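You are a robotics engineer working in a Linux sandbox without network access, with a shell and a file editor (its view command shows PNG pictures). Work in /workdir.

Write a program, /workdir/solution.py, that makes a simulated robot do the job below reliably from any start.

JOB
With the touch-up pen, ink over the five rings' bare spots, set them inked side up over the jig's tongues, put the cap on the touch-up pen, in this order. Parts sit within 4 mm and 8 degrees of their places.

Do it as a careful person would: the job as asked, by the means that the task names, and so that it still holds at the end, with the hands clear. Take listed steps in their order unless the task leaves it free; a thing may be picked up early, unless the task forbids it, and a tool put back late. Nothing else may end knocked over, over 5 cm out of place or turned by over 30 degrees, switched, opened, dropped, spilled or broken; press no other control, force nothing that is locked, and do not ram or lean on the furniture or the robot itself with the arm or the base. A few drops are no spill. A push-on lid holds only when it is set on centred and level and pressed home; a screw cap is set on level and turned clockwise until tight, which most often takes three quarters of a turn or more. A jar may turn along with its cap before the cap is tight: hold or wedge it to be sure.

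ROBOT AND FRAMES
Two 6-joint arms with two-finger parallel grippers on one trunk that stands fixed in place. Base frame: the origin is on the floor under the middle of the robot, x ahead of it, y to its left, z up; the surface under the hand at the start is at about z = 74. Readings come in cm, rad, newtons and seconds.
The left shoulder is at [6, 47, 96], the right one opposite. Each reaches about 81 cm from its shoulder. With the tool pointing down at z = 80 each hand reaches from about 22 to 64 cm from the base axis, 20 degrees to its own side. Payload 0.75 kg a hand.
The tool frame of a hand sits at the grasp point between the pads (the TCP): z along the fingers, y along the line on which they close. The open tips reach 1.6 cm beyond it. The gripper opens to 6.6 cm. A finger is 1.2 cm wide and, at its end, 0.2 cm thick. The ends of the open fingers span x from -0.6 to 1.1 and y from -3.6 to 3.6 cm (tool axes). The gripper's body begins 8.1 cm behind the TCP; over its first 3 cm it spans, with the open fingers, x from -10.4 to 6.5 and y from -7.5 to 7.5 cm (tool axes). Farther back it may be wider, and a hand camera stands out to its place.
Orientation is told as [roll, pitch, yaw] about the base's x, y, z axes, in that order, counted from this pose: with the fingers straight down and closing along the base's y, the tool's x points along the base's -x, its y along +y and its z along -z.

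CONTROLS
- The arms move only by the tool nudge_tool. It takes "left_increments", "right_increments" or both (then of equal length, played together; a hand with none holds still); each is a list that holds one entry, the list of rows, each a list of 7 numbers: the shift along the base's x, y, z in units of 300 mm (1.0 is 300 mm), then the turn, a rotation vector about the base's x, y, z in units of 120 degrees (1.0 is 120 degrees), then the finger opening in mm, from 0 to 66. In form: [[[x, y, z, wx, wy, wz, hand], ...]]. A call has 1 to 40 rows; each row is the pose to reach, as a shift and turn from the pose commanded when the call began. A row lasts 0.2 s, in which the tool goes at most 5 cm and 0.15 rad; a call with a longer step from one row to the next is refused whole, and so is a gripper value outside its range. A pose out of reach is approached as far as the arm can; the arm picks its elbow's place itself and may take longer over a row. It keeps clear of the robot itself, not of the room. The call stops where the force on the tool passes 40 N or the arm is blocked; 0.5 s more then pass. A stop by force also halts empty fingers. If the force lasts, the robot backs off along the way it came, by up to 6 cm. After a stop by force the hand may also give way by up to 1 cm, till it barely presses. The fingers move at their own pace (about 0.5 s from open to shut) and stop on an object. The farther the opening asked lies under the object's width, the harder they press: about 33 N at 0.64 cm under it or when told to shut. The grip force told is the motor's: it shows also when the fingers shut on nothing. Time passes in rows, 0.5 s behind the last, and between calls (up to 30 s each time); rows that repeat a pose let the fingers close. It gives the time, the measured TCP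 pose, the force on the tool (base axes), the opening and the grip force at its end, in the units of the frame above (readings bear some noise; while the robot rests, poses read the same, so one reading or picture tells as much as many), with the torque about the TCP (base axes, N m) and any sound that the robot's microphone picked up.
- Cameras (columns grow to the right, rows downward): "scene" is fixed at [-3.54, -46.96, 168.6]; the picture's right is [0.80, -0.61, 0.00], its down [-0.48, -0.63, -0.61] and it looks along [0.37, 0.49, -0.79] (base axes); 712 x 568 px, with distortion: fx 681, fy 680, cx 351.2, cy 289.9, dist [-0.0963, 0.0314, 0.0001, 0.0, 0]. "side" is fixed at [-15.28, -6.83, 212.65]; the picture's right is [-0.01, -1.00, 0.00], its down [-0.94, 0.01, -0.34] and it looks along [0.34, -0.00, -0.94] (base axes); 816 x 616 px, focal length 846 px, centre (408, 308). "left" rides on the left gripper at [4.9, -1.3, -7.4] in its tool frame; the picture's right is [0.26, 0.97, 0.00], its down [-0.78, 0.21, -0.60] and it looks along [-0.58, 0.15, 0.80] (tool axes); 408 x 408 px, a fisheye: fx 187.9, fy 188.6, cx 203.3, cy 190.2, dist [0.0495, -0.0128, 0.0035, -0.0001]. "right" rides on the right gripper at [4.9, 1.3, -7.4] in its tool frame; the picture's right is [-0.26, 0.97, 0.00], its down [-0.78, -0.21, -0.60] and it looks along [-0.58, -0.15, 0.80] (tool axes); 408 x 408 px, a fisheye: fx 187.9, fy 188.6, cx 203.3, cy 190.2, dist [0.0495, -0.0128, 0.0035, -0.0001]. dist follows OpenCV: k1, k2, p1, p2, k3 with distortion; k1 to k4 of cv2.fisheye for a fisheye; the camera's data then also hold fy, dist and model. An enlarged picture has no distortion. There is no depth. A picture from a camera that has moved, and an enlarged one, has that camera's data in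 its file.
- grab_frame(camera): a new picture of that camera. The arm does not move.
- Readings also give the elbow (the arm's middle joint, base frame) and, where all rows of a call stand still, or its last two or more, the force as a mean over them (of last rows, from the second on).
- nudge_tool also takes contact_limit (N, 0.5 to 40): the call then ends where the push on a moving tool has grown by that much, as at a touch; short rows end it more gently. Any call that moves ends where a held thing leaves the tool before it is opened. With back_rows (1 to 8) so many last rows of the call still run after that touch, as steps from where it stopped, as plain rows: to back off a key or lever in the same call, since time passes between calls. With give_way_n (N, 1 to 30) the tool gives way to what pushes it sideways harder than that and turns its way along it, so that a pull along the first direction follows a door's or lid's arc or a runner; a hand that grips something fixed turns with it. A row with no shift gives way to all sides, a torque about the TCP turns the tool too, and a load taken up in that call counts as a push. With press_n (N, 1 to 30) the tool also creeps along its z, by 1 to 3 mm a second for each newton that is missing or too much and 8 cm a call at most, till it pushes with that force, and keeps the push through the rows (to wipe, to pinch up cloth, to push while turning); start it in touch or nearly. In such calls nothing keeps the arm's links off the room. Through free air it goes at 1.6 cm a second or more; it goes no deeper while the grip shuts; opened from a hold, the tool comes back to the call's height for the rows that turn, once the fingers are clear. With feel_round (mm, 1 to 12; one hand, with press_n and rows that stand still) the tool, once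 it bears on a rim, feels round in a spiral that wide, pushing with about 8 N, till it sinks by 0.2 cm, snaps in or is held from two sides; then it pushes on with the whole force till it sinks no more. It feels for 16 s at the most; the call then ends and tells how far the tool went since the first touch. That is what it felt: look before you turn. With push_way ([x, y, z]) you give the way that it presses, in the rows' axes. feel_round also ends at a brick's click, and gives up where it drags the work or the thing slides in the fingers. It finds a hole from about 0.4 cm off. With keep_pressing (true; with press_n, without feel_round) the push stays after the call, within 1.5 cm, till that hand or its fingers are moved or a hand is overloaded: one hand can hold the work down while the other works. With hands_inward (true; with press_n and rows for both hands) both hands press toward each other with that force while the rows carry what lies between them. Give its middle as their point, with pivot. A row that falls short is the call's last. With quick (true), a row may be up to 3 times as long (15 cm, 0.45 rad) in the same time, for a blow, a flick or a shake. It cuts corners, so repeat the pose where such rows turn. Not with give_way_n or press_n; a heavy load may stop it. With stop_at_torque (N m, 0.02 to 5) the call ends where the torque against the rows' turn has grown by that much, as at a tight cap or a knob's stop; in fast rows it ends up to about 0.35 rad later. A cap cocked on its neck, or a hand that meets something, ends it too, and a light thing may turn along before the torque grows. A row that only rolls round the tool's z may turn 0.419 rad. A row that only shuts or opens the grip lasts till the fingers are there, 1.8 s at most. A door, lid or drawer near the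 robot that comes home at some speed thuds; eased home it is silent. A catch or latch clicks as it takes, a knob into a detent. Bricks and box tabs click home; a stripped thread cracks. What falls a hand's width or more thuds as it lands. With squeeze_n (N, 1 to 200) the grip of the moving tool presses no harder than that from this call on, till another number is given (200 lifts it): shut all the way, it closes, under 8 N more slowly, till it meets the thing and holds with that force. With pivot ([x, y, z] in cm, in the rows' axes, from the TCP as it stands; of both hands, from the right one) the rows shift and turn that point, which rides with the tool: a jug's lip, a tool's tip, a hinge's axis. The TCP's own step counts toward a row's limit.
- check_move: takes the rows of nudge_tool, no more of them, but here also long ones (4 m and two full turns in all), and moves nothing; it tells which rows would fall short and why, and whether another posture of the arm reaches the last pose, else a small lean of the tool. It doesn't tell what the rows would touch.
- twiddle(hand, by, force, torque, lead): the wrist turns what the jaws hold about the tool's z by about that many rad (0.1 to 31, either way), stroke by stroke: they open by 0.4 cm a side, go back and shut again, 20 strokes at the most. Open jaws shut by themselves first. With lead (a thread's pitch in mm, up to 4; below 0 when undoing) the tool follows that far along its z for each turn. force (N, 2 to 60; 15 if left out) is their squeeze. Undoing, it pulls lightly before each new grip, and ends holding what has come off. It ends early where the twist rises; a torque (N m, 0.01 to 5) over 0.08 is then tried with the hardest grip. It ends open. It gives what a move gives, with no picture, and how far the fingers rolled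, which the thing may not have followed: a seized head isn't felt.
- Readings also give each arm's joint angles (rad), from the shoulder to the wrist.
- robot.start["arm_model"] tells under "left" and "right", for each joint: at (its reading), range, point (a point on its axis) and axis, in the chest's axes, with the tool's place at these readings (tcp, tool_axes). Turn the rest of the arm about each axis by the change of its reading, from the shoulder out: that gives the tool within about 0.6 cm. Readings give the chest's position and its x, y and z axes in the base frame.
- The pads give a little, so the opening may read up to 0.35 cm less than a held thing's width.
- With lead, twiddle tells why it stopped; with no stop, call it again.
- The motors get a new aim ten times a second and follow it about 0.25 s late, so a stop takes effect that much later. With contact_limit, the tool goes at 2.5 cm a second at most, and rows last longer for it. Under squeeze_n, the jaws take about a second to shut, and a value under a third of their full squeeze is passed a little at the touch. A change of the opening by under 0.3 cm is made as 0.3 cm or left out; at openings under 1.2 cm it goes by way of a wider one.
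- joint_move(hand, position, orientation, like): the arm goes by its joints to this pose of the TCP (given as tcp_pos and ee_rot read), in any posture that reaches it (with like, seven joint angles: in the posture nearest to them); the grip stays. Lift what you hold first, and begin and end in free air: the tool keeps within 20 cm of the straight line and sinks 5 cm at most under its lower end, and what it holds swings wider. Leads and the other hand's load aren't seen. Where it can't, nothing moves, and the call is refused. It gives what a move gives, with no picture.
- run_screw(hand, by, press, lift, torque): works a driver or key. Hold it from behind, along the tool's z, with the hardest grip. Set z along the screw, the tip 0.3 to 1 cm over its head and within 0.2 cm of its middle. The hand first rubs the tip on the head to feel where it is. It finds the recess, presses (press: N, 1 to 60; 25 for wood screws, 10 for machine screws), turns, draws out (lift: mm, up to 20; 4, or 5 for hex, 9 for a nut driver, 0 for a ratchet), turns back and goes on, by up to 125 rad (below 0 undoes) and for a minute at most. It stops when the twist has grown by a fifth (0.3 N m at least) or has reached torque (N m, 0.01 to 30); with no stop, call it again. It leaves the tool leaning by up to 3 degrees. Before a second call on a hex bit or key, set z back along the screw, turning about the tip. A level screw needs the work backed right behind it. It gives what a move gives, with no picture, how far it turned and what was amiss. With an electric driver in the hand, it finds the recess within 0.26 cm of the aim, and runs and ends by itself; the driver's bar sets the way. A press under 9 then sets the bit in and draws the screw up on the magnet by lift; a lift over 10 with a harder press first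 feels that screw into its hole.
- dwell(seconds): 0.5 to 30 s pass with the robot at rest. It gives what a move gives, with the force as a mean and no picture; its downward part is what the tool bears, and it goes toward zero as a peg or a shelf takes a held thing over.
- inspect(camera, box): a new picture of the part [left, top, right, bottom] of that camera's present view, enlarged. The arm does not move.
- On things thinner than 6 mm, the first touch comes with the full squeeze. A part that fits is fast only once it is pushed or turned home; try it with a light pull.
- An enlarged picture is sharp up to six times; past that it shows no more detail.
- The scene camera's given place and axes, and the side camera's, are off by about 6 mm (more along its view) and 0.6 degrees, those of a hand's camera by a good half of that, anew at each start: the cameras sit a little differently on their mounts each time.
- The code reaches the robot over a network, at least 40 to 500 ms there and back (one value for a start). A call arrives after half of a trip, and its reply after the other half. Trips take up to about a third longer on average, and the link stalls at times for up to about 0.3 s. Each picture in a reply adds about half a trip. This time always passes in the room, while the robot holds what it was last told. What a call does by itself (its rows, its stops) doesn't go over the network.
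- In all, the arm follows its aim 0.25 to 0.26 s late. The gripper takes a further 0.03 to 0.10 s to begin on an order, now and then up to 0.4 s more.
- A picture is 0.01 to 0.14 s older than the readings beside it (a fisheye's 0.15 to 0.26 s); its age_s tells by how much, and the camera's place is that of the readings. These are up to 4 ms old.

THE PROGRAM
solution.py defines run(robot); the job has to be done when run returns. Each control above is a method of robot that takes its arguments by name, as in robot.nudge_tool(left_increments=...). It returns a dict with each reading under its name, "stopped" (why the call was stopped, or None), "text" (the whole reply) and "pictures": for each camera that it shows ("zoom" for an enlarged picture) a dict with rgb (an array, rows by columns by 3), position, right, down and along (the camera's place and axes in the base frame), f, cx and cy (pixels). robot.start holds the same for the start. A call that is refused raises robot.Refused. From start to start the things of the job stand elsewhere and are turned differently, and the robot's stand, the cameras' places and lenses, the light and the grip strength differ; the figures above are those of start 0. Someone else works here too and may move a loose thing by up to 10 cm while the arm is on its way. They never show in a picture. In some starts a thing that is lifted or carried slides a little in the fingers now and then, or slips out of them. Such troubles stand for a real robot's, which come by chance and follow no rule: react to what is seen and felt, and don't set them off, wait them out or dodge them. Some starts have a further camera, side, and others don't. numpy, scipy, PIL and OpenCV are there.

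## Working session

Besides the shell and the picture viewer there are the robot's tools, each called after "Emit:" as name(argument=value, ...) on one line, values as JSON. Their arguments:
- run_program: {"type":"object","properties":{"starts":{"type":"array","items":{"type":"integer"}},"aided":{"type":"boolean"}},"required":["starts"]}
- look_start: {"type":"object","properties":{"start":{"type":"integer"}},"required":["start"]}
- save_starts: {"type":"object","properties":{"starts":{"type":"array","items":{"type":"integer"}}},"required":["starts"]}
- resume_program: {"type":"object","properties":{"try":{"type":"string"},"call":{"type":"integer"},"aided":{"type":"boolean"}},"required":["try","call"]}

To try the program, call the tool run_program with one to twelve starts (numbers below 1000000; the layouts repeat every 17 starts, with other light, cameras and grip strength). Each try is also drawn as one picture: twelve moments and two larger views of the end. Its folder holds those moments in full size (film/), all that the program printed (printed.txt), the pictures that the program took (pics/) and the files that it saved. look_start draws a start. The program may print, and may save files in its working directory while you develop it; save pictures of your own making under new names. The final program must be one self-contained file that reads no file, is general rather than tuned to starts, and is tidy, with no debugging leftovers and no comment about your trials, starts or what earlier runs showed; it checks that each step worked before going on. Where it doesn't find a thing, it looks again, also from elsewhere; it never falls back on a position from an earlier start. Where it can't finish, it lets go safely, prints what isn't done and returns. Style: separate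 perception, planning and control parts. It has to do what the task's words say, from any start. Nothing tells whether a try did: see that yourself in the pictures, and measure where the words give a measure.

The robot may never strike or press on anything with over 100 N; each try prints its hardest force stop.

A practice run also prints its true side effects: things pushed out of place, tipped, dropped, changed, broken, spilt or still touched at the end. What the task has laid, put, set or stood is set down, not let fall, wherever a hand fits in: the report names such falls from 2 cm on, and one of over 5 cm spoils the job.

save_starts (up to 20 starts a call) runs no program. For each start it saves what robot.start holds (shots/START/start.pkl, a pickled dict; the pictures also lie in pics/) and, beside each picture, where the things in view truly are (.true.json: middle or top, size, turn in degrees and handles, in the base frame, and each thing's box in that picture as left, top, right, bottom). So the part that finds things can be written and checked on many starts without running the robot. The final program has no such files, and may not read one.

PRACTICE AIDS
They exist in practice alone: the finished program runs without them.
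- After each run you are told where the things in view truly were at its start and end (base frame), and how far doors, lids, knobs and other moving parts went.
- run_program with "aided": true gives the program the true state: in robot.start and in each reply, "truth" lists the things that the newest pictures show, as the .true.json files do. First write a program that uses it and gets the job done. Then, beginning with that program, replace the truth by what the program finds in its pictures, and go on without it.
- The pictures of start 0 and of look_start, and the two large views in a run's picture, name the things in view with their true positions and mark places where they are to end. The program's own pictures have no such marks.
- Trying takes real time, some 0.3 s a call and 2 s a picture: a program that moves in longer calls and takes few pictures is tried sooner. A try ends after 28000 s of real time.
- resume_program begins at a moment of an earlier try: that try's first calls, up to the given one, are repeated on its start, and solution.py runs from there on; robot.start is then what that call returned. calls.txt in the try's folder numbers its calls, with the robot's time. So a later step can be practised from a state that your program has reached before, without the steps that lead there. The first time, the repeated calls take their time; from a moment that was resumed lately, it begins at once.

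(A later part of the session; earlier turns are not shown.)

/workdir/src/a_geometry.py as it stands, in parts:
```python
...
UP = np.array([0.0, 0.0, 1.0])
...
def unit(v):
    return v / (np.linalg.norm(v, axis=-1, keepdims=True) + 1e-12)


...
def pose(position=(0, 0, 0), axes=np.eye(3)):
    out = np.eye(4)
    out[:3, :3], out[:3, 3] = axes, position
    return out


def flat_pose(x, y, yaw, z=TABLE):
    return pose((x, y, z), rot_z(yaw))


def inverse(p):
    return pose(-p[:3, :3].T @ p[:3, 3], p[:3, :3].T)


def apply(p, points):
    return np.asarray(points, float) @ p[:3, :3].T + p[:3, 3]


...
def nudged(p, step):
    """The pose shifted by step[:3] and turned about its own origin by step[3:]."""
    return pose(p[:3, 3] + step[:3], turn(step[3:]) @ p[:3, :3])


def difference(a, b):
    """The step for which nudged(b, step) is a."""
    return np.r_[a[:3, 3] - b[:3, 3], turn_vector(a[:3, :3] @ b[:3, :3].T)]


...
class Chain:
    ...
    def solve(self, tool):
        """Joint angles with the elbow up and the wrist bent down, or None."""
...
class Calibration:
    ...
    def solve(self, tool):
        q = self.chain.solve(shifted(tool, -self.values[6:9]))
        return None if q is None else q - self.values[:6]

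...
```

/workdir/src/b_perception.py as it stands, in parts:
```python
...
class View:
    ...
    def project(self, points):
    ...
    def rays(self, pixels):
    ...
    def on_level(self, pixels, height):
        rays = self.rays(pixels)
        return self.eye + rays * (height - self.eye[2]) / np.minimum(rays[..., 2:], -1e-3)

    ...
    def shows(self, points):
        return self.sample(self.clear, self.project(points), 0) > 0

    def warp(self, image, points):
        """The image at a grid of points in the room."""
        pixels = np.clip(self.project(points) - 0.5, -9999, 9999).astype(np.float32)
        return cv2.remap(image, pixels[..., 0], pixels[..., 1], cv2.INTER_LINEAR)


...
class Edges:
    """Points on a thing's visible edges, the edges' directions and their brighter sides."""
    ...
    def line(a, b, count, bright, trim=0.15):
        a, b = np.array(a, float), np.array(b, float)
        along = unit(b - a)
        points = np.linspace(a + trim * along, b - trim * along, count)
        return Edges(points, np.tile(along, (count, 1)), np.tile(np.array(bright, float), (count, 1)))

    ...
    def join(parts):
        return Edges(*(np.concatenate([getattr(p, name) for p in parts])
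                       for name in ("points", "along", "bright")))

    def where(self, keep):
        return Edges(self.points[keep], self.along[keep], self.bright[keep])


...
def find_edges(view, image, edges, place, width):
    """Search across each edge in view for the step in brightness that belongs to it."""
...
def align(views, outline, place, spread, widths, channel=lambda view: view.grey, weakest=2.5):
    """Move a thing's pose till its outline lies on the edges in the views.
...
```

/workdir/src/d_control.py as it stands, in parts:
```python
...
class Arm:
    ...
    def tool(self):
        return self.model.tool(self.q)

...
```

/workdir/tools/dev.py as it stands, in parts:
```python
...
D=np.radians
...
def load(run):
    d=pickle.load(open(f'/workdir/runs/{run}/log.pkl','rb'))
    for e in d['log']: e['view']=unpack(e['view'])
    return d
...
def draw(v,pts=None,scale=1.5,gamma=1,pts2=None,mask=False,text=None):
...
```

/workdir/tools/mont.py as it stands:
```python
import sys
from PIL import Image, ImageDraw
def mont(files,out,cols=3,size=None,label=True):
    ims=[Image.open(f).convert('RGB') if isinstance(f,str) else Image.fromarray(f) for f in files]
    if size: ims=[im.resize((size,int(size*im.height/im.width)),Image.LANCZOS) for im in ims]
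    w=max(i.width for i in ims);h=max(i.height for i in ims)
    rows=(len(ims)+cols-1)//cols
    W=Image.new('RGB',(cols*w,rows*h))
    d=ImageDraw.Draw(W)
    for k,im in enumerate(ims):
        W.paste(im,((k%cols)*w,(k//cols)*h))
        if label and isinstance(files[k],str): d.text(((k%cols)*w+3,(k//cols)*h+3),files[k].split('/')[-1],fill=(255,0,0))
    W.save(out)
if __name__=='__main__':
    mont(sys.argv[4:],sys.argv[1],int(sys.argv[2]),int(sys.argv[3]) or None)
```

View /tmp/m.png

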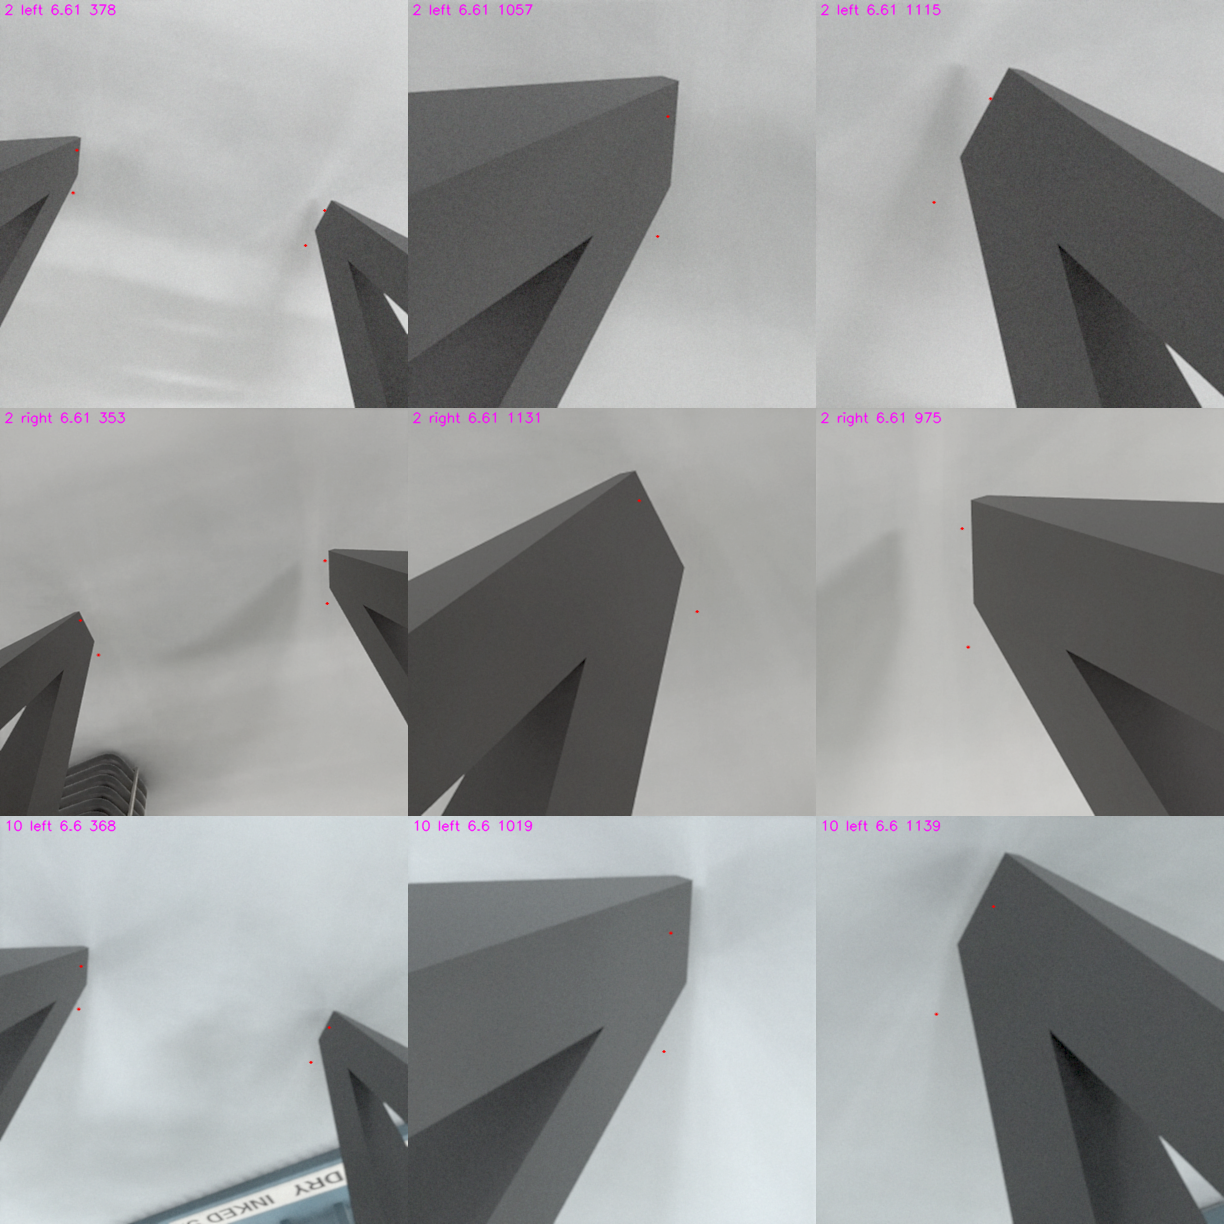

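```bash
cd /workdir && cat > /tmp/a.py <<'E'
import sys; sys.path.insert(0,'/workdir/tools')
from dev import *
def corners(v,side):
    g=cv2.GaussianBlur(v.grey,(0,0),1.2); th=(np.percentile(g,15)+np.percentile(g,90))/2
    m=(g<th).astype(np.uint8); cs=max(cv2.findContours(m,cv2.RETR_EXTERNAL,cv2.CHAIN_APPROX_NONE)[0],key=len)
    P=cv2.approxPolyDP(cs,1.5,True)[:,0]+.5
    inner=P[(P.min(1)>8)&(P.max(1)<400)]
    # rays -> tool plane of the inner face
    loc=lambda uv,y:(lambda r,e:e+r*(y-e[1])/r[...,1:2])(v.rays(uv)@v.tool[:3,:3],apply(inverse(v.tool),v.eye))
    X=loc(inner,side*3.3); o=np.argsort(X[:,0]); lo=inner[o[0]]; rest=inner[o[1:]]
    hi=rest[np.argmin(np.linalg.norm(rest-lo,axis=1)+ (np.linalg.norm(rest-lo,axis=1)<60)*1e3)]
    return lo,hi,P
rows=[]
for s in (0,2,3,6,10,13,15):
    d=load(f'015_start{s}'); L=d['log']; A,_=pickle.load(open(f'runs/015_start{s}/arms.pkl','rb'))
    for a in A:
        E=[e for e in L if e['tag']=='finger1' and e['hand']==a['hand']]
        C=[corners(e['view'],side) for e,side in zip(E,(-1,1))]; out=[]
        for k in (0,1):
            M=np.zeros((3,3));b=np.zeros(3)
            for e,c,side in zip(E,C,(-1,1)):
                v=e['view']; r=v.rays(c[k])@v.tool[:3,:3]; eye=apply(inverse(v.tool),v.eye)-[0,side*v.opening/2,0]; N=np.eye(3)-np.outer(r,r); M+=N;b+=N@eye
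            out.append(np.linalg.solve(M,b))
        val=a['model'].values; print(s,a['hand'],out[0],out[1],'mount',val[9:12],'touch %.2f'%E[1]['touch']); rows.append(np.r_[out[0],out[1],val[9:12],E[1]['touch']])
rows=np.array(rows); print(np.median(rows,0),rows.std(0)); print(np.polyfit(rows[:,2],rows[:,-1],1),(rows[:,-1]-rows[:,2]).std())
E
python /tmp/a.py
```

```text
0 left [-0.32 -0.1   1.68] [ 0.67 -0.11  1.68] mount [ 0.12 -0.12 -0.26] touch 0.02
0 right [-0.24  0.08  1.77] [0.77 0.09 1.76] mount [-0.16 -0.05  0.14] touch 0.23
2 left [-0.12  0.06  1.7 ] [0.73 0.08 1.63] mount [-0.27 -0.26  0.1 ] touch 0.19
2 right [-0.17  0.07  1.59] [0.85 0.09 1.62] mount [-0.54 -0.22  0.33] touch 0.23
3 left [-0.25 -0.04  1.62] [ 0.69 -0.04  1.57] mount [-0.45  0.1  -0.1 ] touch -0.05
3 right [-0.21  0.01  1.31] [0.81 0.03 1.39] mount [-0.07  0.08 -0.19] touch -0.22
6 left [-0.27  0.07  1.55] [0.74 0.07 1.53] mount [-0.04 -0.02  0.32] touch 0.01
6 right [-0.21  0.11  1.72] [0.72 0.11 1.73] mount [ 0.22 -0.03 -0.37] touch 0.35
10 left [-0.07  0.07  1.99] [0.75 0.09 1.99] mount [-0.22  0.12  0.31] touch 0.46
10 right [-0.12  0.03  1.73] [0.87 0.02 1.74] mount [ 0.47  0.41 -0.19] touch 0.18
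13 left [-0.23  0.05  1.62] [0.79 0.04 1.58] mount [-0.02 -0.09 -0.02] touch -0.02
13 right [-0.2   0.08  1.65] [0.81 0.09 1.64] mount [-0.2   0.36 -0.05] touch 0.09
15 left [-0.19  0.15  1.6 ] [0.72 0.15 1.57] mount [ 0.01 -0.08 -0.14] touch 0.12
15 right [-0.33  0.09  1.52] [0.55 0.08 1.51] mount [-0.76 -0.25  0.38] touch -0.11
[-0.21  0.07  1.64  0.74  0.08  1.62 -0.11 -0.04 -0.04  0.1 ] [0.07 0.06 0.14 0.08 0.06 0.14 0.3  0.2  0.24 0.18]
[ 1.06 -1.64] 0.08977622846255229
```

```bash
cd /workdir && cat > /tmp/a.py <<'E'
import sys; sys.path.insert(0,'/workdir/tools')
from dev import *
from mont import mont
ims=[]; acc=0;n=0
g=(np.arange(420)+.5)/60-3.5; X,Y=np.meshgrid(g,-g[60:360]); P=np.stack([X,Y,np.full_like(X,.25)],-1)
for s in (0,2,3,6,10,13,15):
    L=load(f'015_start{s}')['log']
    for k,e in enumerate(L):
        if e['tag']=='ring':
            v=e['view']; c=v.on_level(np.array([204,204.]),74.25); t=min(e['truth'],key=lambda t:np.linalg.norm(np.array(t['centre'])-c))
            if (v.eye[2]-74)<17: continue
            T=flat_pose(*t['centre'][:2],D(t['yaw'])); im=v.warp(v.rgb,apply(T,P)); im=np.clip(255*(im/255)**.6,0,255).astype(np.uint8).copy()
            im[150,::4]=im[::4,210]=(255,0,0); cv2.putText(im,f'{s} {k}',(3,14),0,.5,(255,0,0)); ims.append(im)
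mont(ims[:20],'/tmp/m.png',5,310)
# finger lines
for s in (0,6,13):
    L=load(f'015_start{s}')['log']
    for e,side in zip([e for e in L if e['tag']=='finger1'][:2],(-1,1)):
        v=e['view']; g=cv2.GaussianBlur(v.grey,(0,0),1.2); th=(np.percentile(g,15)+np.percentile(g,90))/2
        cs=max(cv2.findContours((g<th).astype(np.uint8),cv2.RETR_EXTERNAL,cv2.CHAIN_APPROX_NONE)[0],key=len); Q=cv2.approxPolyDP(cs,1.5,True)[:,0]+.5
        r=v.rays(Q)@v.tool[:3,:3]; eye=apply(inverse(v.tool),v.eye); print(s,side,np.round((eye+r*(side*3.3-eye[1])/r[:,1:2])[:,[0,2]],2).tolist())
E
python /tmp/a.py
```

```text
0 -1 [[0.98, 1.06], [1.29, 0.36], [2.65, -3.4], [1.28, -3.58], [-0.22, -1.61], [-0.04, 1.19], [0.89, 1.15]]
0 1 [[0.59, 1.9], [0.02, 1.92], [-0.43, 1.88], [-0.98, -0.84], [0.63, -2.38], [0.64, -2.15], [0.72, -2.47], [1.07, -2.8], [1.82, -1.81], [0.71, 1.67]]
6 -1 [[0.62, 1.86], [0.95, 1.14], [2.42, -2.88], [1.03, -3.14], [-0.64, -1.07], [-0.45, 1.9]]
6 1 [[0.77, 1.4], [-0.2, 1.42], [-0.73, -0.95], [1.04, -2.57], [1.77, -1.6], [0.92, 1.05]]
13 -1 [[0.72, 1.78], [1.01, 1.13], [2.55, -3.17], [1.15, -3.39], [-0.54, -1.21], [-0.36, 1.88]]
13 1 [[0.81, 1.5], [-0.17, 1.52], [-0.73, -1.05], [0.78, -2.47], [0.78, -2.22], [0.8, -2.22], [0.88, -2.57], [1.03, -2.71], [1.83, -1.65], [0.92, 1.25]]
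```

View /tmp/m.png

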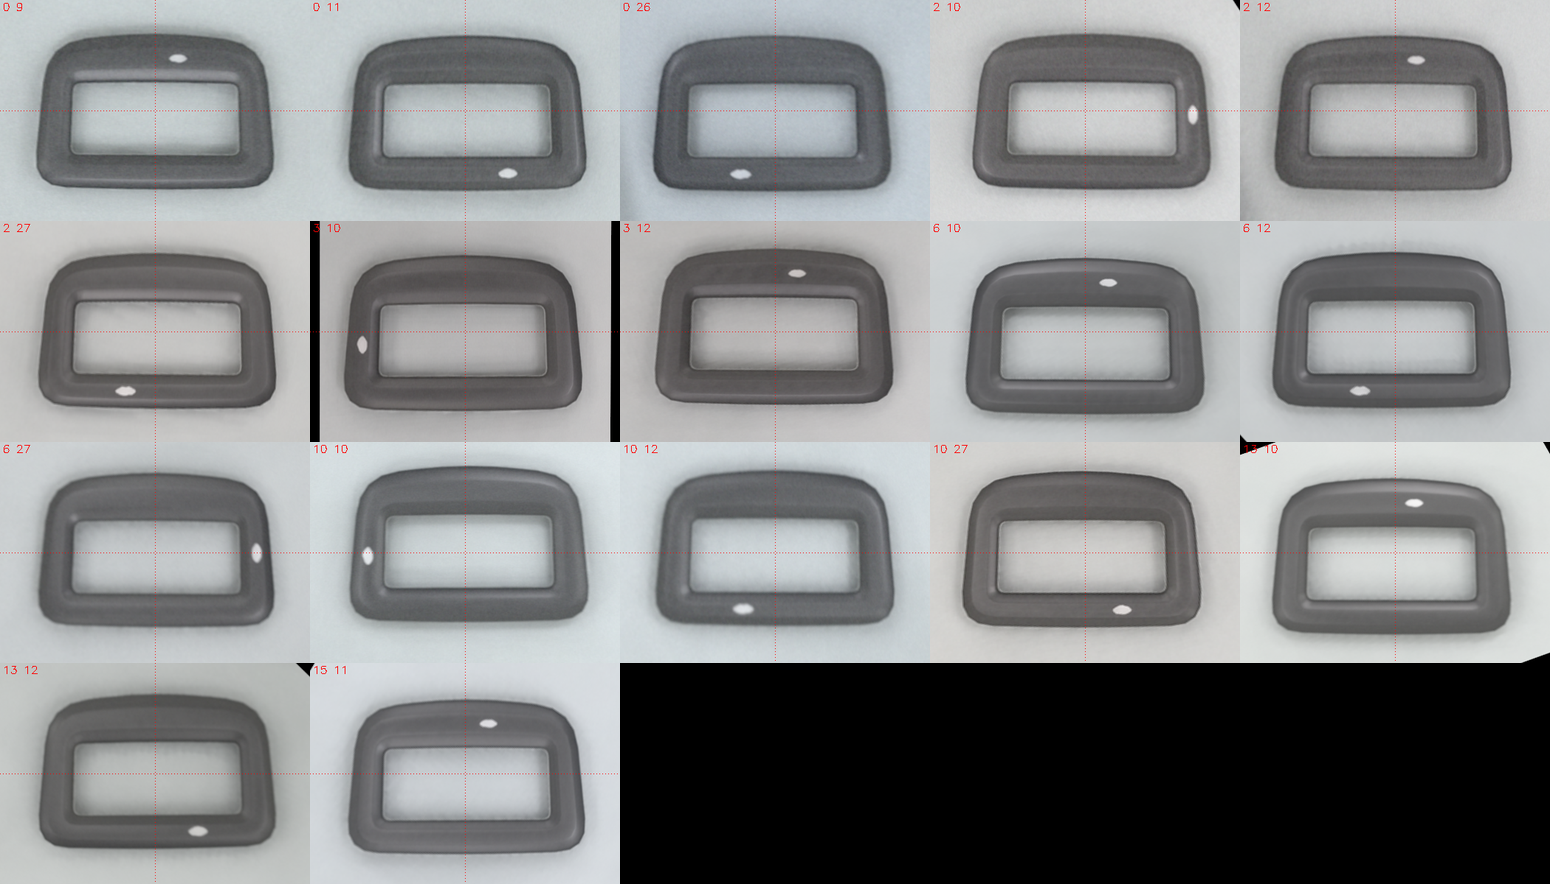

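```bash
cd /workdir && cat >> src/b_perception.py <<'E'


class Fingers:
    """The open fingertips, in the tool frame."""

    BACK, FRONT, REACH = -0.23, 0.73, 1.6

    @classmethod
    def locate(cls, view):
        """The tool's pose as the picture shows it."""
        def outline(eye, width):
            parts = []
            for side in (-1, 1):
                y = side * view.opening / 2
                back, front = np.array([cls.BACK, y, cls.REACH]), np.array([cls.FRONT, y, cls.REACH])
                outer = front + (0, side * 0.2, 0)
                parts += [Edges.line(back, front, 10, UP, 0.12),
                          Edges.line(back, back + (-0.215, 0, -1.0), 8, (-1, 0, 0)),
                          Edges.line(outer, outer + (0.37, side * 0.43, -1.0), 8, (1, 0, 0))]
            return Edges.join(parts)

        view.clear = np.pad(np.ones(np.array(view.grey.shape) - 6, np.uint8), 3)
        return align([view], outline, view.tool, np.r_[[0.5] * 3, [0.004] * 3], (30, 16, 8, 4, 2, 2))


def rounded_rim(points, outward, radius, eye, height):
    """Silhouette of an upright wall whose upper and lower edges are rounded."""
    sight = eye - points - (0, 0, height / 2)
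    angle = np.arctan2(-(sight * outward).sum(1), sight[:, 2])[:, None]
    middle = np.where(angle < 0, radius, height - radius)
    return points - outward * radius * (1 - np.cos(angle)) + UP * (middle + radius * np.sin(angle))


class Ring:
    """A ring. Its frame lies under the middle of its hole, x toward the bowed bar."""

    THICK, OUTER_ROUND, INNER_ROUND = 0.5, 0.25, 0.1
    HOLE = np.array([0.83, 1.88])
    HALF_OUTLINE = np.array([
        (-1.54, 0.0), (-1.54, 0.8), (-1.52, 1.6), (-1.49, 2.2), (-1.40, 2.48), (-1.2, 2.64), (-0.9, 2.67),
        (-0.2, 2.63), (0.5, 2.56), (1.05, 2.46), (1.4, 2.28), (1.65, 1.95), (1.8, 1.4), (1.89, 0.7), (1.93, 0.0)])

    @classmethod
    def outline(cls, eye, width):
        loop = np.r_[cls.HALF_OUTLINE, cls.HALF_OUTLINE[-2::-1] * (1, -1)]
        hole = cls.HOLE * np.array([(-1, -1), (1, -1), (1, 1), (-1, 1), (-1, -1)])
        parts = []
        for corners, radius, trim in ((loop, cls.OUTER_ROUND, 0.1), (hole, cls.INNER_ROUND, 0.3)):
            corners = np.c_[corners, np.zeros(len(corners))]
            edges = Edges.join([Edges.line(a, b, int(np.linalg.norm(b - a) / 0.25) + 1,
                                           np.cross(UP, unit(b - a)), trim)
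                                for a, b in zip(corners, corners[1:])])
            edges.points = rounded_rim(edges.points, edges.bright, radius, eye, cls.THICK)
            parts.append(edges)
        return Edges.join(parts)
E
cat > tools/baring.py <<'E'
import sys; sys.path.insert(0,'/workdir/tools')
from dev import *
from mont import mont
V=[]
for s in (0,2,3,6,10,13,15):
    for k,e in enumerate(load(f'015_start{s}')['log']):
        if e['tag']=='ring':
            v=e['view']; c=v.on_level(np.array([204,204.]),74.25); t=min(e['truth'],key=lambda t:np.linalg.norm(np.array(t['centre'])-c))
            T=flat_pose(*t['centre'][:2],D(t['yaw']+90))@pose((-.2,0,0)); V.append([s,k,v,T,T])
SP=np.r_[.5,.5,.15,.004,.004,.1]
H0=Ring.HALF_OUTLINE.copy(); N=unit(np.gradient(H0,axis=0)[:,::-1]*[-1,1]); N[0]=(-1,0);N[-1]=(1,0)
def setp(p):
    Ring.HALF_OUTLINE=H0+N*p[:15,None]; Ring.HOLE=p[15:17]; Ring.OUTER_ROUND,Ring.INNER_ROUND,Ring.THICK=p[17:20]
p=np.r_[np.zeros(15),.83,1.88,.24,.1,.5]; p0=p.copy()
# freeze counts
oline=Edges.line; counts=[]
def rec(a,b,n,*r): counts.append(n); return oline(a,b,n,*r)
Edges.line=staticmethod(rec); Ring.outline(np.array([0,0,20.]),2); cyc=itertools.cycle(counts)
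Edges.line=staticmethod(lambda a,b,n,*r: oline(a,b,next(cyc),*r))
for it in range(4):
    setp(p); A=np.diag(1/np.r_[[.2]*17,.05,.1,.02]**2); b=-A@(p-p0); rms=[];dz=[]
    for w in V:
        v=w[2]; f=align([v],Ring.outline,w[4],SP,(14,8,4,2,2)); T=w[3]=f.pose; eye=apply(inverse(T),v.eye)
        E=Ring.outline(eye,2); vis=v.shows(apply(T,E.points)); _,px,nr,st=find_edges(v,v.grey,E,T,2)
        def miss(T): return ((v.project(apply(T,Ring.outline(eye,2).points[vis]))-px)*nr).sum(1)
        m=miss(T); Jp=np.stack([miss(nudged(T,1e-4*e))-m for e in np.eye(6)],1)/1e-4; Jm=[]
        for e in np.eye(20): setp(p+1e-4*e); Jm.append((miss(T)-m)/1e-4)
        setp(p); Jm=np.array(Jm).T; W=(st>3)/(.25+m**2)/4
        Hpp=Jp.T*W@Jp+np.diag(SP**-2.); Hpm=Jp.T*W@Jm; gp=Jp.T@(W*m)+difference(T,w[4])/SP**2
        A+=Jm.T*W@Jm-Hpm.T@np.linalg.solve(Hpp,Hpm); b-=Jm.T@(W*m)-Hpm.T@np.linalg.solve(Hpp,gp); rms.append(np.median(np.abs(m))*1.48); dz.append(T[2,3]-74)
    p=p+np.linalg.solve(A,b); print(np.mean(rms),np.mean(dz),np.std(dz),np.round(p[15:],3).tolist())
setp(p); print([tuple(r) for r in np.round(Ring.HALF_OUTLINE,3).tolist()])
for w in V: print(w[0],w[1],'%.1f'%(w[2].eye[2]-74),(difference(w[3],w[4])*[1,1,1,57,57,57]).round(2),end=' | ' if V.index(w)%2==0 else '\n')
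mont([draw(w[2],apply(w[3],Ring.outline(apply(inverse(w[3]),w[2].eye),2).points),1.3,.6) for w in V[1:12:4]],'/tmp/m.png',3)
E
python tools/baring.py
```

```text
1.0197233838078081 0.19850594700994711 0.06980189006385885 [0.825, 1.892, 0.253, 0.172, 0.511]
0.20483679286004677 0.015979424113990826 0.07044692062220219 [0.822, 1.892, 0.248, 0.186, 0.509]
0.18298283777676802 0.01071448903193029 0.06950391802963572 [0.821, 1.892, 0.247, 0.19, 0.509]
0.1839548425171603 0.010467401569410652 0.06924944428012299 [0.821, 1.892, 0.247, 0.192, 0.509]
[(-1.602, 0.0), (-1.594, 0.801), (-1.577, 1.602), (-1.549, 2.208), (-1.428, 2.498), (-1.206, 2.657), (-0.9, 2.697), (-0.2, 2.635), (0.502, 2.573), (1.063, 2.502), (1.441, 2.328), (1.717, 1.98), (1.844, 1.408), (1.905, 0.701), (1.931, 0.0)]
0 9 19.6 [ 0.01 -0.01 -0.04  0.   -0.   -0.32] | 0 10 14.8 [ 0.1   0.04  0.09  0.02 -0.03 -0.16]
0 11 18.5 [-0.04  0.05 -0.03  0.01 -0.    0.17] | 0 12 14.0 [ 0.08 -0.01  0.01  0.01 -0.01  0.51]
0 26 19.5 [-0.07 -0.02  0.01 -0.    0.   -0.04] | 0 27 14.4 [ 0.02 -0.04 -0.01 -0.05 -0.01 -0.1 ]
2 10 19.9 [ 0.08 -0.13 -0.   -0.01  0.   -0.5 ] | 2 11 14.6 [ 0.15  0.01  0.01  0.07 -0.01 -0.31]
2 12 19.0 [ 0.04  0.01 -0.07  0.   -0.   -0.35] | 2 13 13.9 [-0.02 -0.04 -0.07 -0.01  0.03 -0.25]
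2 27 19.1 [ 0.01 -0.08 -0.04 -0.    0.   -0.53] | 2 28 14.4 [ 0.1  -0.08  0.04 -0.12  0.04 -0.78]
3 10 19.8 [ 0.04  0.   -0.01  0.   -0.    0.18] | 3 11 14.5 [ 0.04 -0.02  0.04  0.01  0.03  0.12]
3 12 19.2 [ 0.13 -0.06 -0.   -0.    0.   -0.35] | 3 13 14.3 [ 0.13 -0.04  0.04  0.05  0.04 -0.54]
3 27 13.8 [ 0.02  0.12  0.1  -0.02 -0.07 -0.33] | 6 10 19.8 [ 0.05 -0.04  0.04 -0.   -0.   -0.35]
6 11 14.6 [ 0.07  0.07  0.08  0.02  0.02 -0.21] | 6 12 19.1 [-0.04 -0.09  0.02 -0.   -0.   -0.  ]
6 13 14.0 [ 0.03 -0.05  0.12  0.06 -0.01  0.16] | 6 27 19.3 [-0.02 -0.1  -0.15 -0.   -0.   -0.38]
6 28 14.4 [ 0.06 -0.13 -0.04 -0.06 -0.01 -0.43] | 6 29 14.2 [ 0.19  0.05  0.07 -0.01 -0.07  0.03]
10 10 19.4 [-0.23  0.09  0.03 -0.   -0.    0.19] | 10 11 14.6 [-0.03  0.06  0.07  0.05 -0.01  0.21]
10 12 19.1 [-0.11 -0.08  0.04 -0.   -0.   -0.27] | 10 13 14.4 [ 0.03 -0.11  0.12  0.01  0.02 -0.29]
10 27 19.8 [-0.06 -0.12  0.03 -0.   -0.   -0.04] | 10 28 14.6 [ 0.03  0.05  0.1  -0.01  0.01 -0.32]
13 10 19.5 [ 0.02 -0.09  0.04  0.   -0.   -0.15] | 13 11 14.4 [ 0.16  0.01  0.08  0.04 -0.01 -0.16]
13 12 18.7 [ 0.1  -0.01 -0.1   0.    0.    0.45] | 13 13 13.8 [ 0.14 -0.02 -0.12  0.17 -0.04  0.51]
15 10 14.2 [ 0.04 -0.05  0.09  0.09 -0.02 -0.09] | 15 11 19.5 [-0.03  0.04 -0.13  0.   -0.    0.28]
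15 12 14.4 [-0.03  0.06 -0.05  0.05 -0.02  0.14] | 15 26 14.2 [-0.04  0.13 -0.02 -0.04 -0.   -0.1 ]
```

View /tmp/m.png

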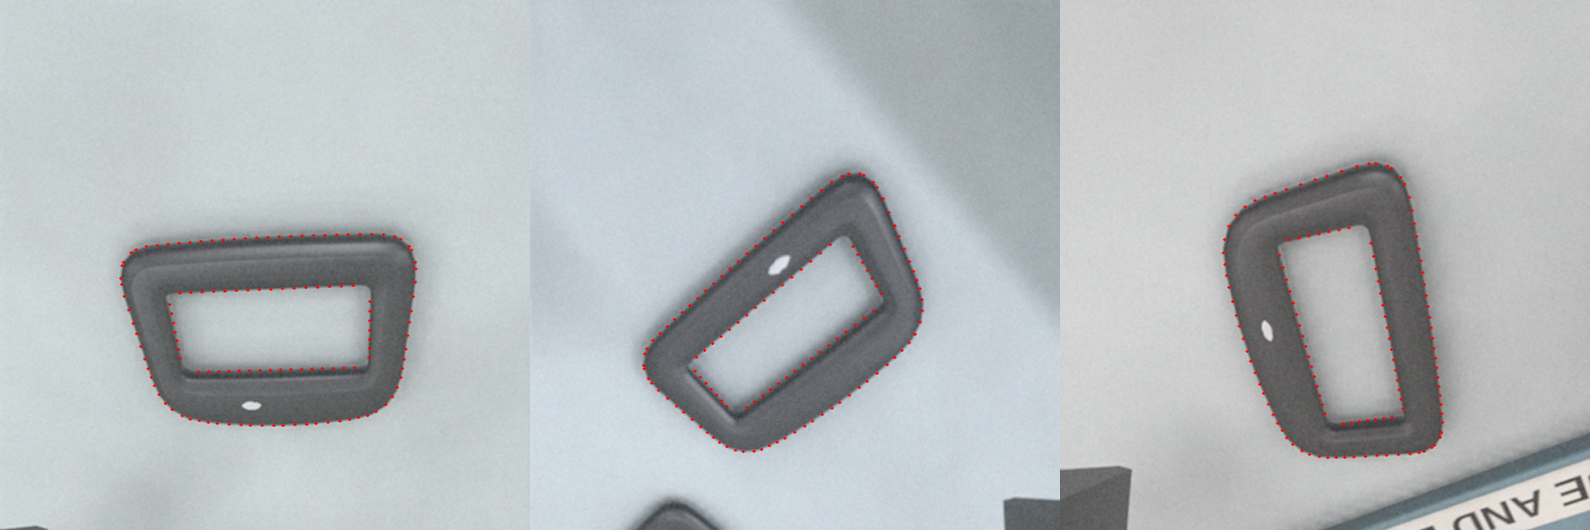

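```bash
cd /workdir; ls; ls src tools runs; wc -l src/* tools/*; cat src/a_geometry.py
```

```text
pics
runs
shots
solution.py
src
start0
tools
runs:
002_start0
003_start0
004_start0
005_start0
005_start15
005_start5
006_start0
007_start0
007_start15
007_start5
008_start0
009_start0
010_start0
011_start0
012_start0
013_start0
014_start0
015_start0
015_start10
015_start13
015_start15
015_start2
015_start3
015_start6

src:
__pycache__
a_geometry.py
b_perception.py
c_planning.py
d_control.py

tools:
__pycache__
bajig.py
baring.py
dev.py
ef.py
exp.py
exp_fric.py
fitjig.py
kin.py
mont.py
sweep.py
x.py
      0 src/__pycache__
    191 src/a_geometry.py
    278 src/b_perception.py
      1 src/c_planning.py
    189 src/d_control.py
      0 tools/__pycache__
     48 tools/bajig.py
     34 tools/baring.py
     59 tools/dev.py
     35 tools/ef.py
     44 tools/exp.py
     32 tools/exp_fric.py
     86 tools/fitjig.py
     47 tools/kin.py
     15 tools/mont.py
     18 tools/sweep.py
    103 tools/x.py
   1180 total
"""Ink five rings, set them over the drying jig's tongues, cap the pen.

Lengths are in cm and angles in rad; poses are 4 x 4 matrices. The parts below are
geometry, perception, planning, control and the job itself.
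"""
import itertools
from dataclasses import dataclass, field

import cv2
import numpy as np
from scipy.ndimage import gaussian_filter1d, map_coordinates
from scipy.optimize import least_squares, linear_sum_assignment
from scipy.spatial.transform import Rotation

# ======================================================================================
# Geometry
# ======================================================================================

TABLE = 74.0
UP = np.array([0.0, 0.0, 1.0])
JOINTS = [0, 1, 3, 4, 5, 6]
HANDS = ("left", "right")


def unit(v):
    return v / (np.linalg.norm(v, axis=-1, keepdims=True) + 1e-12)


def wrap(angle):
    return (angle + np.pi) % (2 * np.pi) - np.pi


def rot_y(a):
    c, s = np.cos(a), np.sin(a)
    return np.array([[c, 0, s], [0, 1, 0], [-s, 0, c]])


def rot_z(a):
    c, s = np.cos(a), np.sin(a)
    return np.array([[c, -s, 0], [s, c, 0], [0, 0, 1]])


def turn(vector):
    return cv2.Rodrigues(np.array(vector, float))[0]


def turn_vector(matrix):
    return Rotation.from_matrix(matrix).as_rotvec()


def pose(position=(0, 0, 0), axes=np.eye(3)):
    out = np.eye(4)
    out[:3, :3], out[:3, 3] = axes, position
    return out


def flat_pose(x, y, yaw, z=TABLE):
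    return pose((x, y, z), rot_z(yaw))


def inverse(p):
    return pose(-p[:3, :3].T @ p[:3, 3], p[:3, :3].T)


def apply(p, points):
    return np.asarray(points, float) @ p[:3, :3].T + p[:3, 3]


def shifted(p, shift):
    return pose(p[:3, 3] + shift, p[:3, :3])


def raised(p, height):
    return shifted(p, height * UP)


def nudged(p, step):
    """The pose shifted by step[:3] and turned about its own origin by step[3:]."""
    return pose(p[:3, 3] + step[:3], turn(step[3:]) @ p[:3, :3])


def difference(a, b):
    """The step for which nudged(b, step) is a."""
    return np.r_[a[:3, 3] - b[:3, 3], turn_vector(a[:3, :3] @ b[:3, :3].T)]


def yaw_of(p):
    return np.arctan2(p[1, 0], p[0, 0])


def distance(a, b):
    """Level distance between two poses."""
    return np.linalg.norm(a[:2, 3] - b[:2, 3])


def tool_axes(yaw, tilt):
    """Fingers down, leaning by tilt toward the heading yaw, away from the camera."""
    return rot_z(yaw) @ rot_y(np.pi - tilt)


class Chain:
    """Kinematics of one arm, as its motors read it."""

    def __init__(self, model, chest):
        points = np.array(model["point"], float)[JOINTS] + chest
        mirror = np.sign(model["axis"][0][2])
        self.signs = np.array([mirror, 1, 1, mirror, 1, mirror])
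        at = self.angles(model["at"])
        upper = points[2] - points[1]
        self.limits = np.sort(np.array(model["range"])[JOINTS] * self.signs[:, None])
        self.shoulder = points[1]
        self.upper = np.linalg.norm(upper)
        self.fore = np.linalg.norm(points[4] - points[2])
        self.hand = np.linalg.norm(np.array(model["tcp"]) + chest - points[4])
        self.bend = np.arctan2((rot_z(-at[0]) @ upper)[0], upper[2]) - at[1]

    def angles(self, readings):
        return np.array(readings, float)[JOINTS] * self.signs

    def links(self, q):
        """Elbow, wrist and tool pose."""
        waist = rot_z(q[0])
        fore = waist @ rot_y(q[1] + q[2])
        axes = fore @ rot_z(q[3]) @ rot_y(q[4]) @ rot_z(q[5])
        elbow = self.shoulder + self.upper * (waist @ rot_y(q[1] + self.bend))[:, 2]
        wrist = elbow + self.fore * fore[:, 2]
        return elbow, wrist, pose(wrist + self.hand * axes[:, 2], axes)

    def forward(self, q):
        return self.links(q)[2]

    def solve(self, tool):
        """Joint angles with the elbow up and the wrist bent down, or None."""
        reach = tool[:3, 3] - self.hand * tool[:3, 2] - self.shoulder
        span = np.linalg.norm(reach)
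        cosine = (span**2 - self.upper**2 - self.fore**2) / (2 * self.upper * self.fore)
        if abs(cosine) >= 1:
            return None
        fold = np.arccos(cosine)
        waist = np.arctan2(reach[1], reach[0])
        lead = np.arctan2(self.fore * np.sin(fold), self.upper + self.fore * cosine)
        upper = np.arccos(reach[2] / span) - lead
        m = (rot_z(waist) @ rot_y(upper + fold)).T @ tool[:3, :3]
        return np.array([waist, upper - self.bend, fold + self.bend,
                         np.arctan2(m[1, 2], m[0, 2]), np.arccos(np.clip(m[2, 2], -1, 1)),
                         np.arctan2(m[2, 1], -m[2, 0])])


class Calibration:
    """Where the tool and its camera truly are at given joint readings.

    The unknowns are the joints' zero errors, the shoulder's place and the camera's mount.
    They are fitted to sightings of the jig, which is screwed down.
    """

    SPREAD = np.r_[0.02, 0.01, 0.01, [0.06] * 3, [0.7] * 3, [0.4] * 3, [0.006] * 3]
    NOISE = np.diag(np.r_[0.05, 0.05, 0.06, 0.003, 0.003, 0.002] ** 2)

    def __init__(self, chain, mount):
        self.chain, self.given_mount = chain, mount
        self.sightings = []
        self.misfit = 0.0
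        self.adopt(np.zeros(15))

    def adopt(self, values):
        self.values = values
        self.mount = nudged(self.given_mount, values[9:])

    def tool(self, q):
        return shifted(self.chain.forward(q + self.values[:6]), self.values[6:9])

    def camera(self, q):
        return self.tool(q) @ self.mount

    def solve(self, tool):
        q = self.chain.solve(shifted(tool, -self.values[6:9]))
        return None if q is None else q - self.values[:6]

    def learn(self, q, seen, covariance, jig):
        """Add a sighting of the jig, made with the present values, and fit again."""
        weight = np.linalg.inv(np.linalg.cholesky(covariance + self.NOISE))
        self.sightings.append((q, inverse(self.camera(q)) @ seen, weight))

        def residuals(values):
            self.adopt(values)
            parts = [w @ difference(self.camera(at) @ local, jig) for at, local, w in self.sightings]
            return np.concatenate(parts + [values / self.SPREAD])

        fit = least_squares(residuals, self.values, x_scale=self.SPREAD, loss="soft_l1",
                            f_scale=2.0, max_nfev=12, ftol=1e-4)
        self.misfit = np.median(np.abs(residuals(fit.x)[:-15]))wc: src/__pycache__: Is a directory
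wc: tools/__pycache__: Is a directory
```

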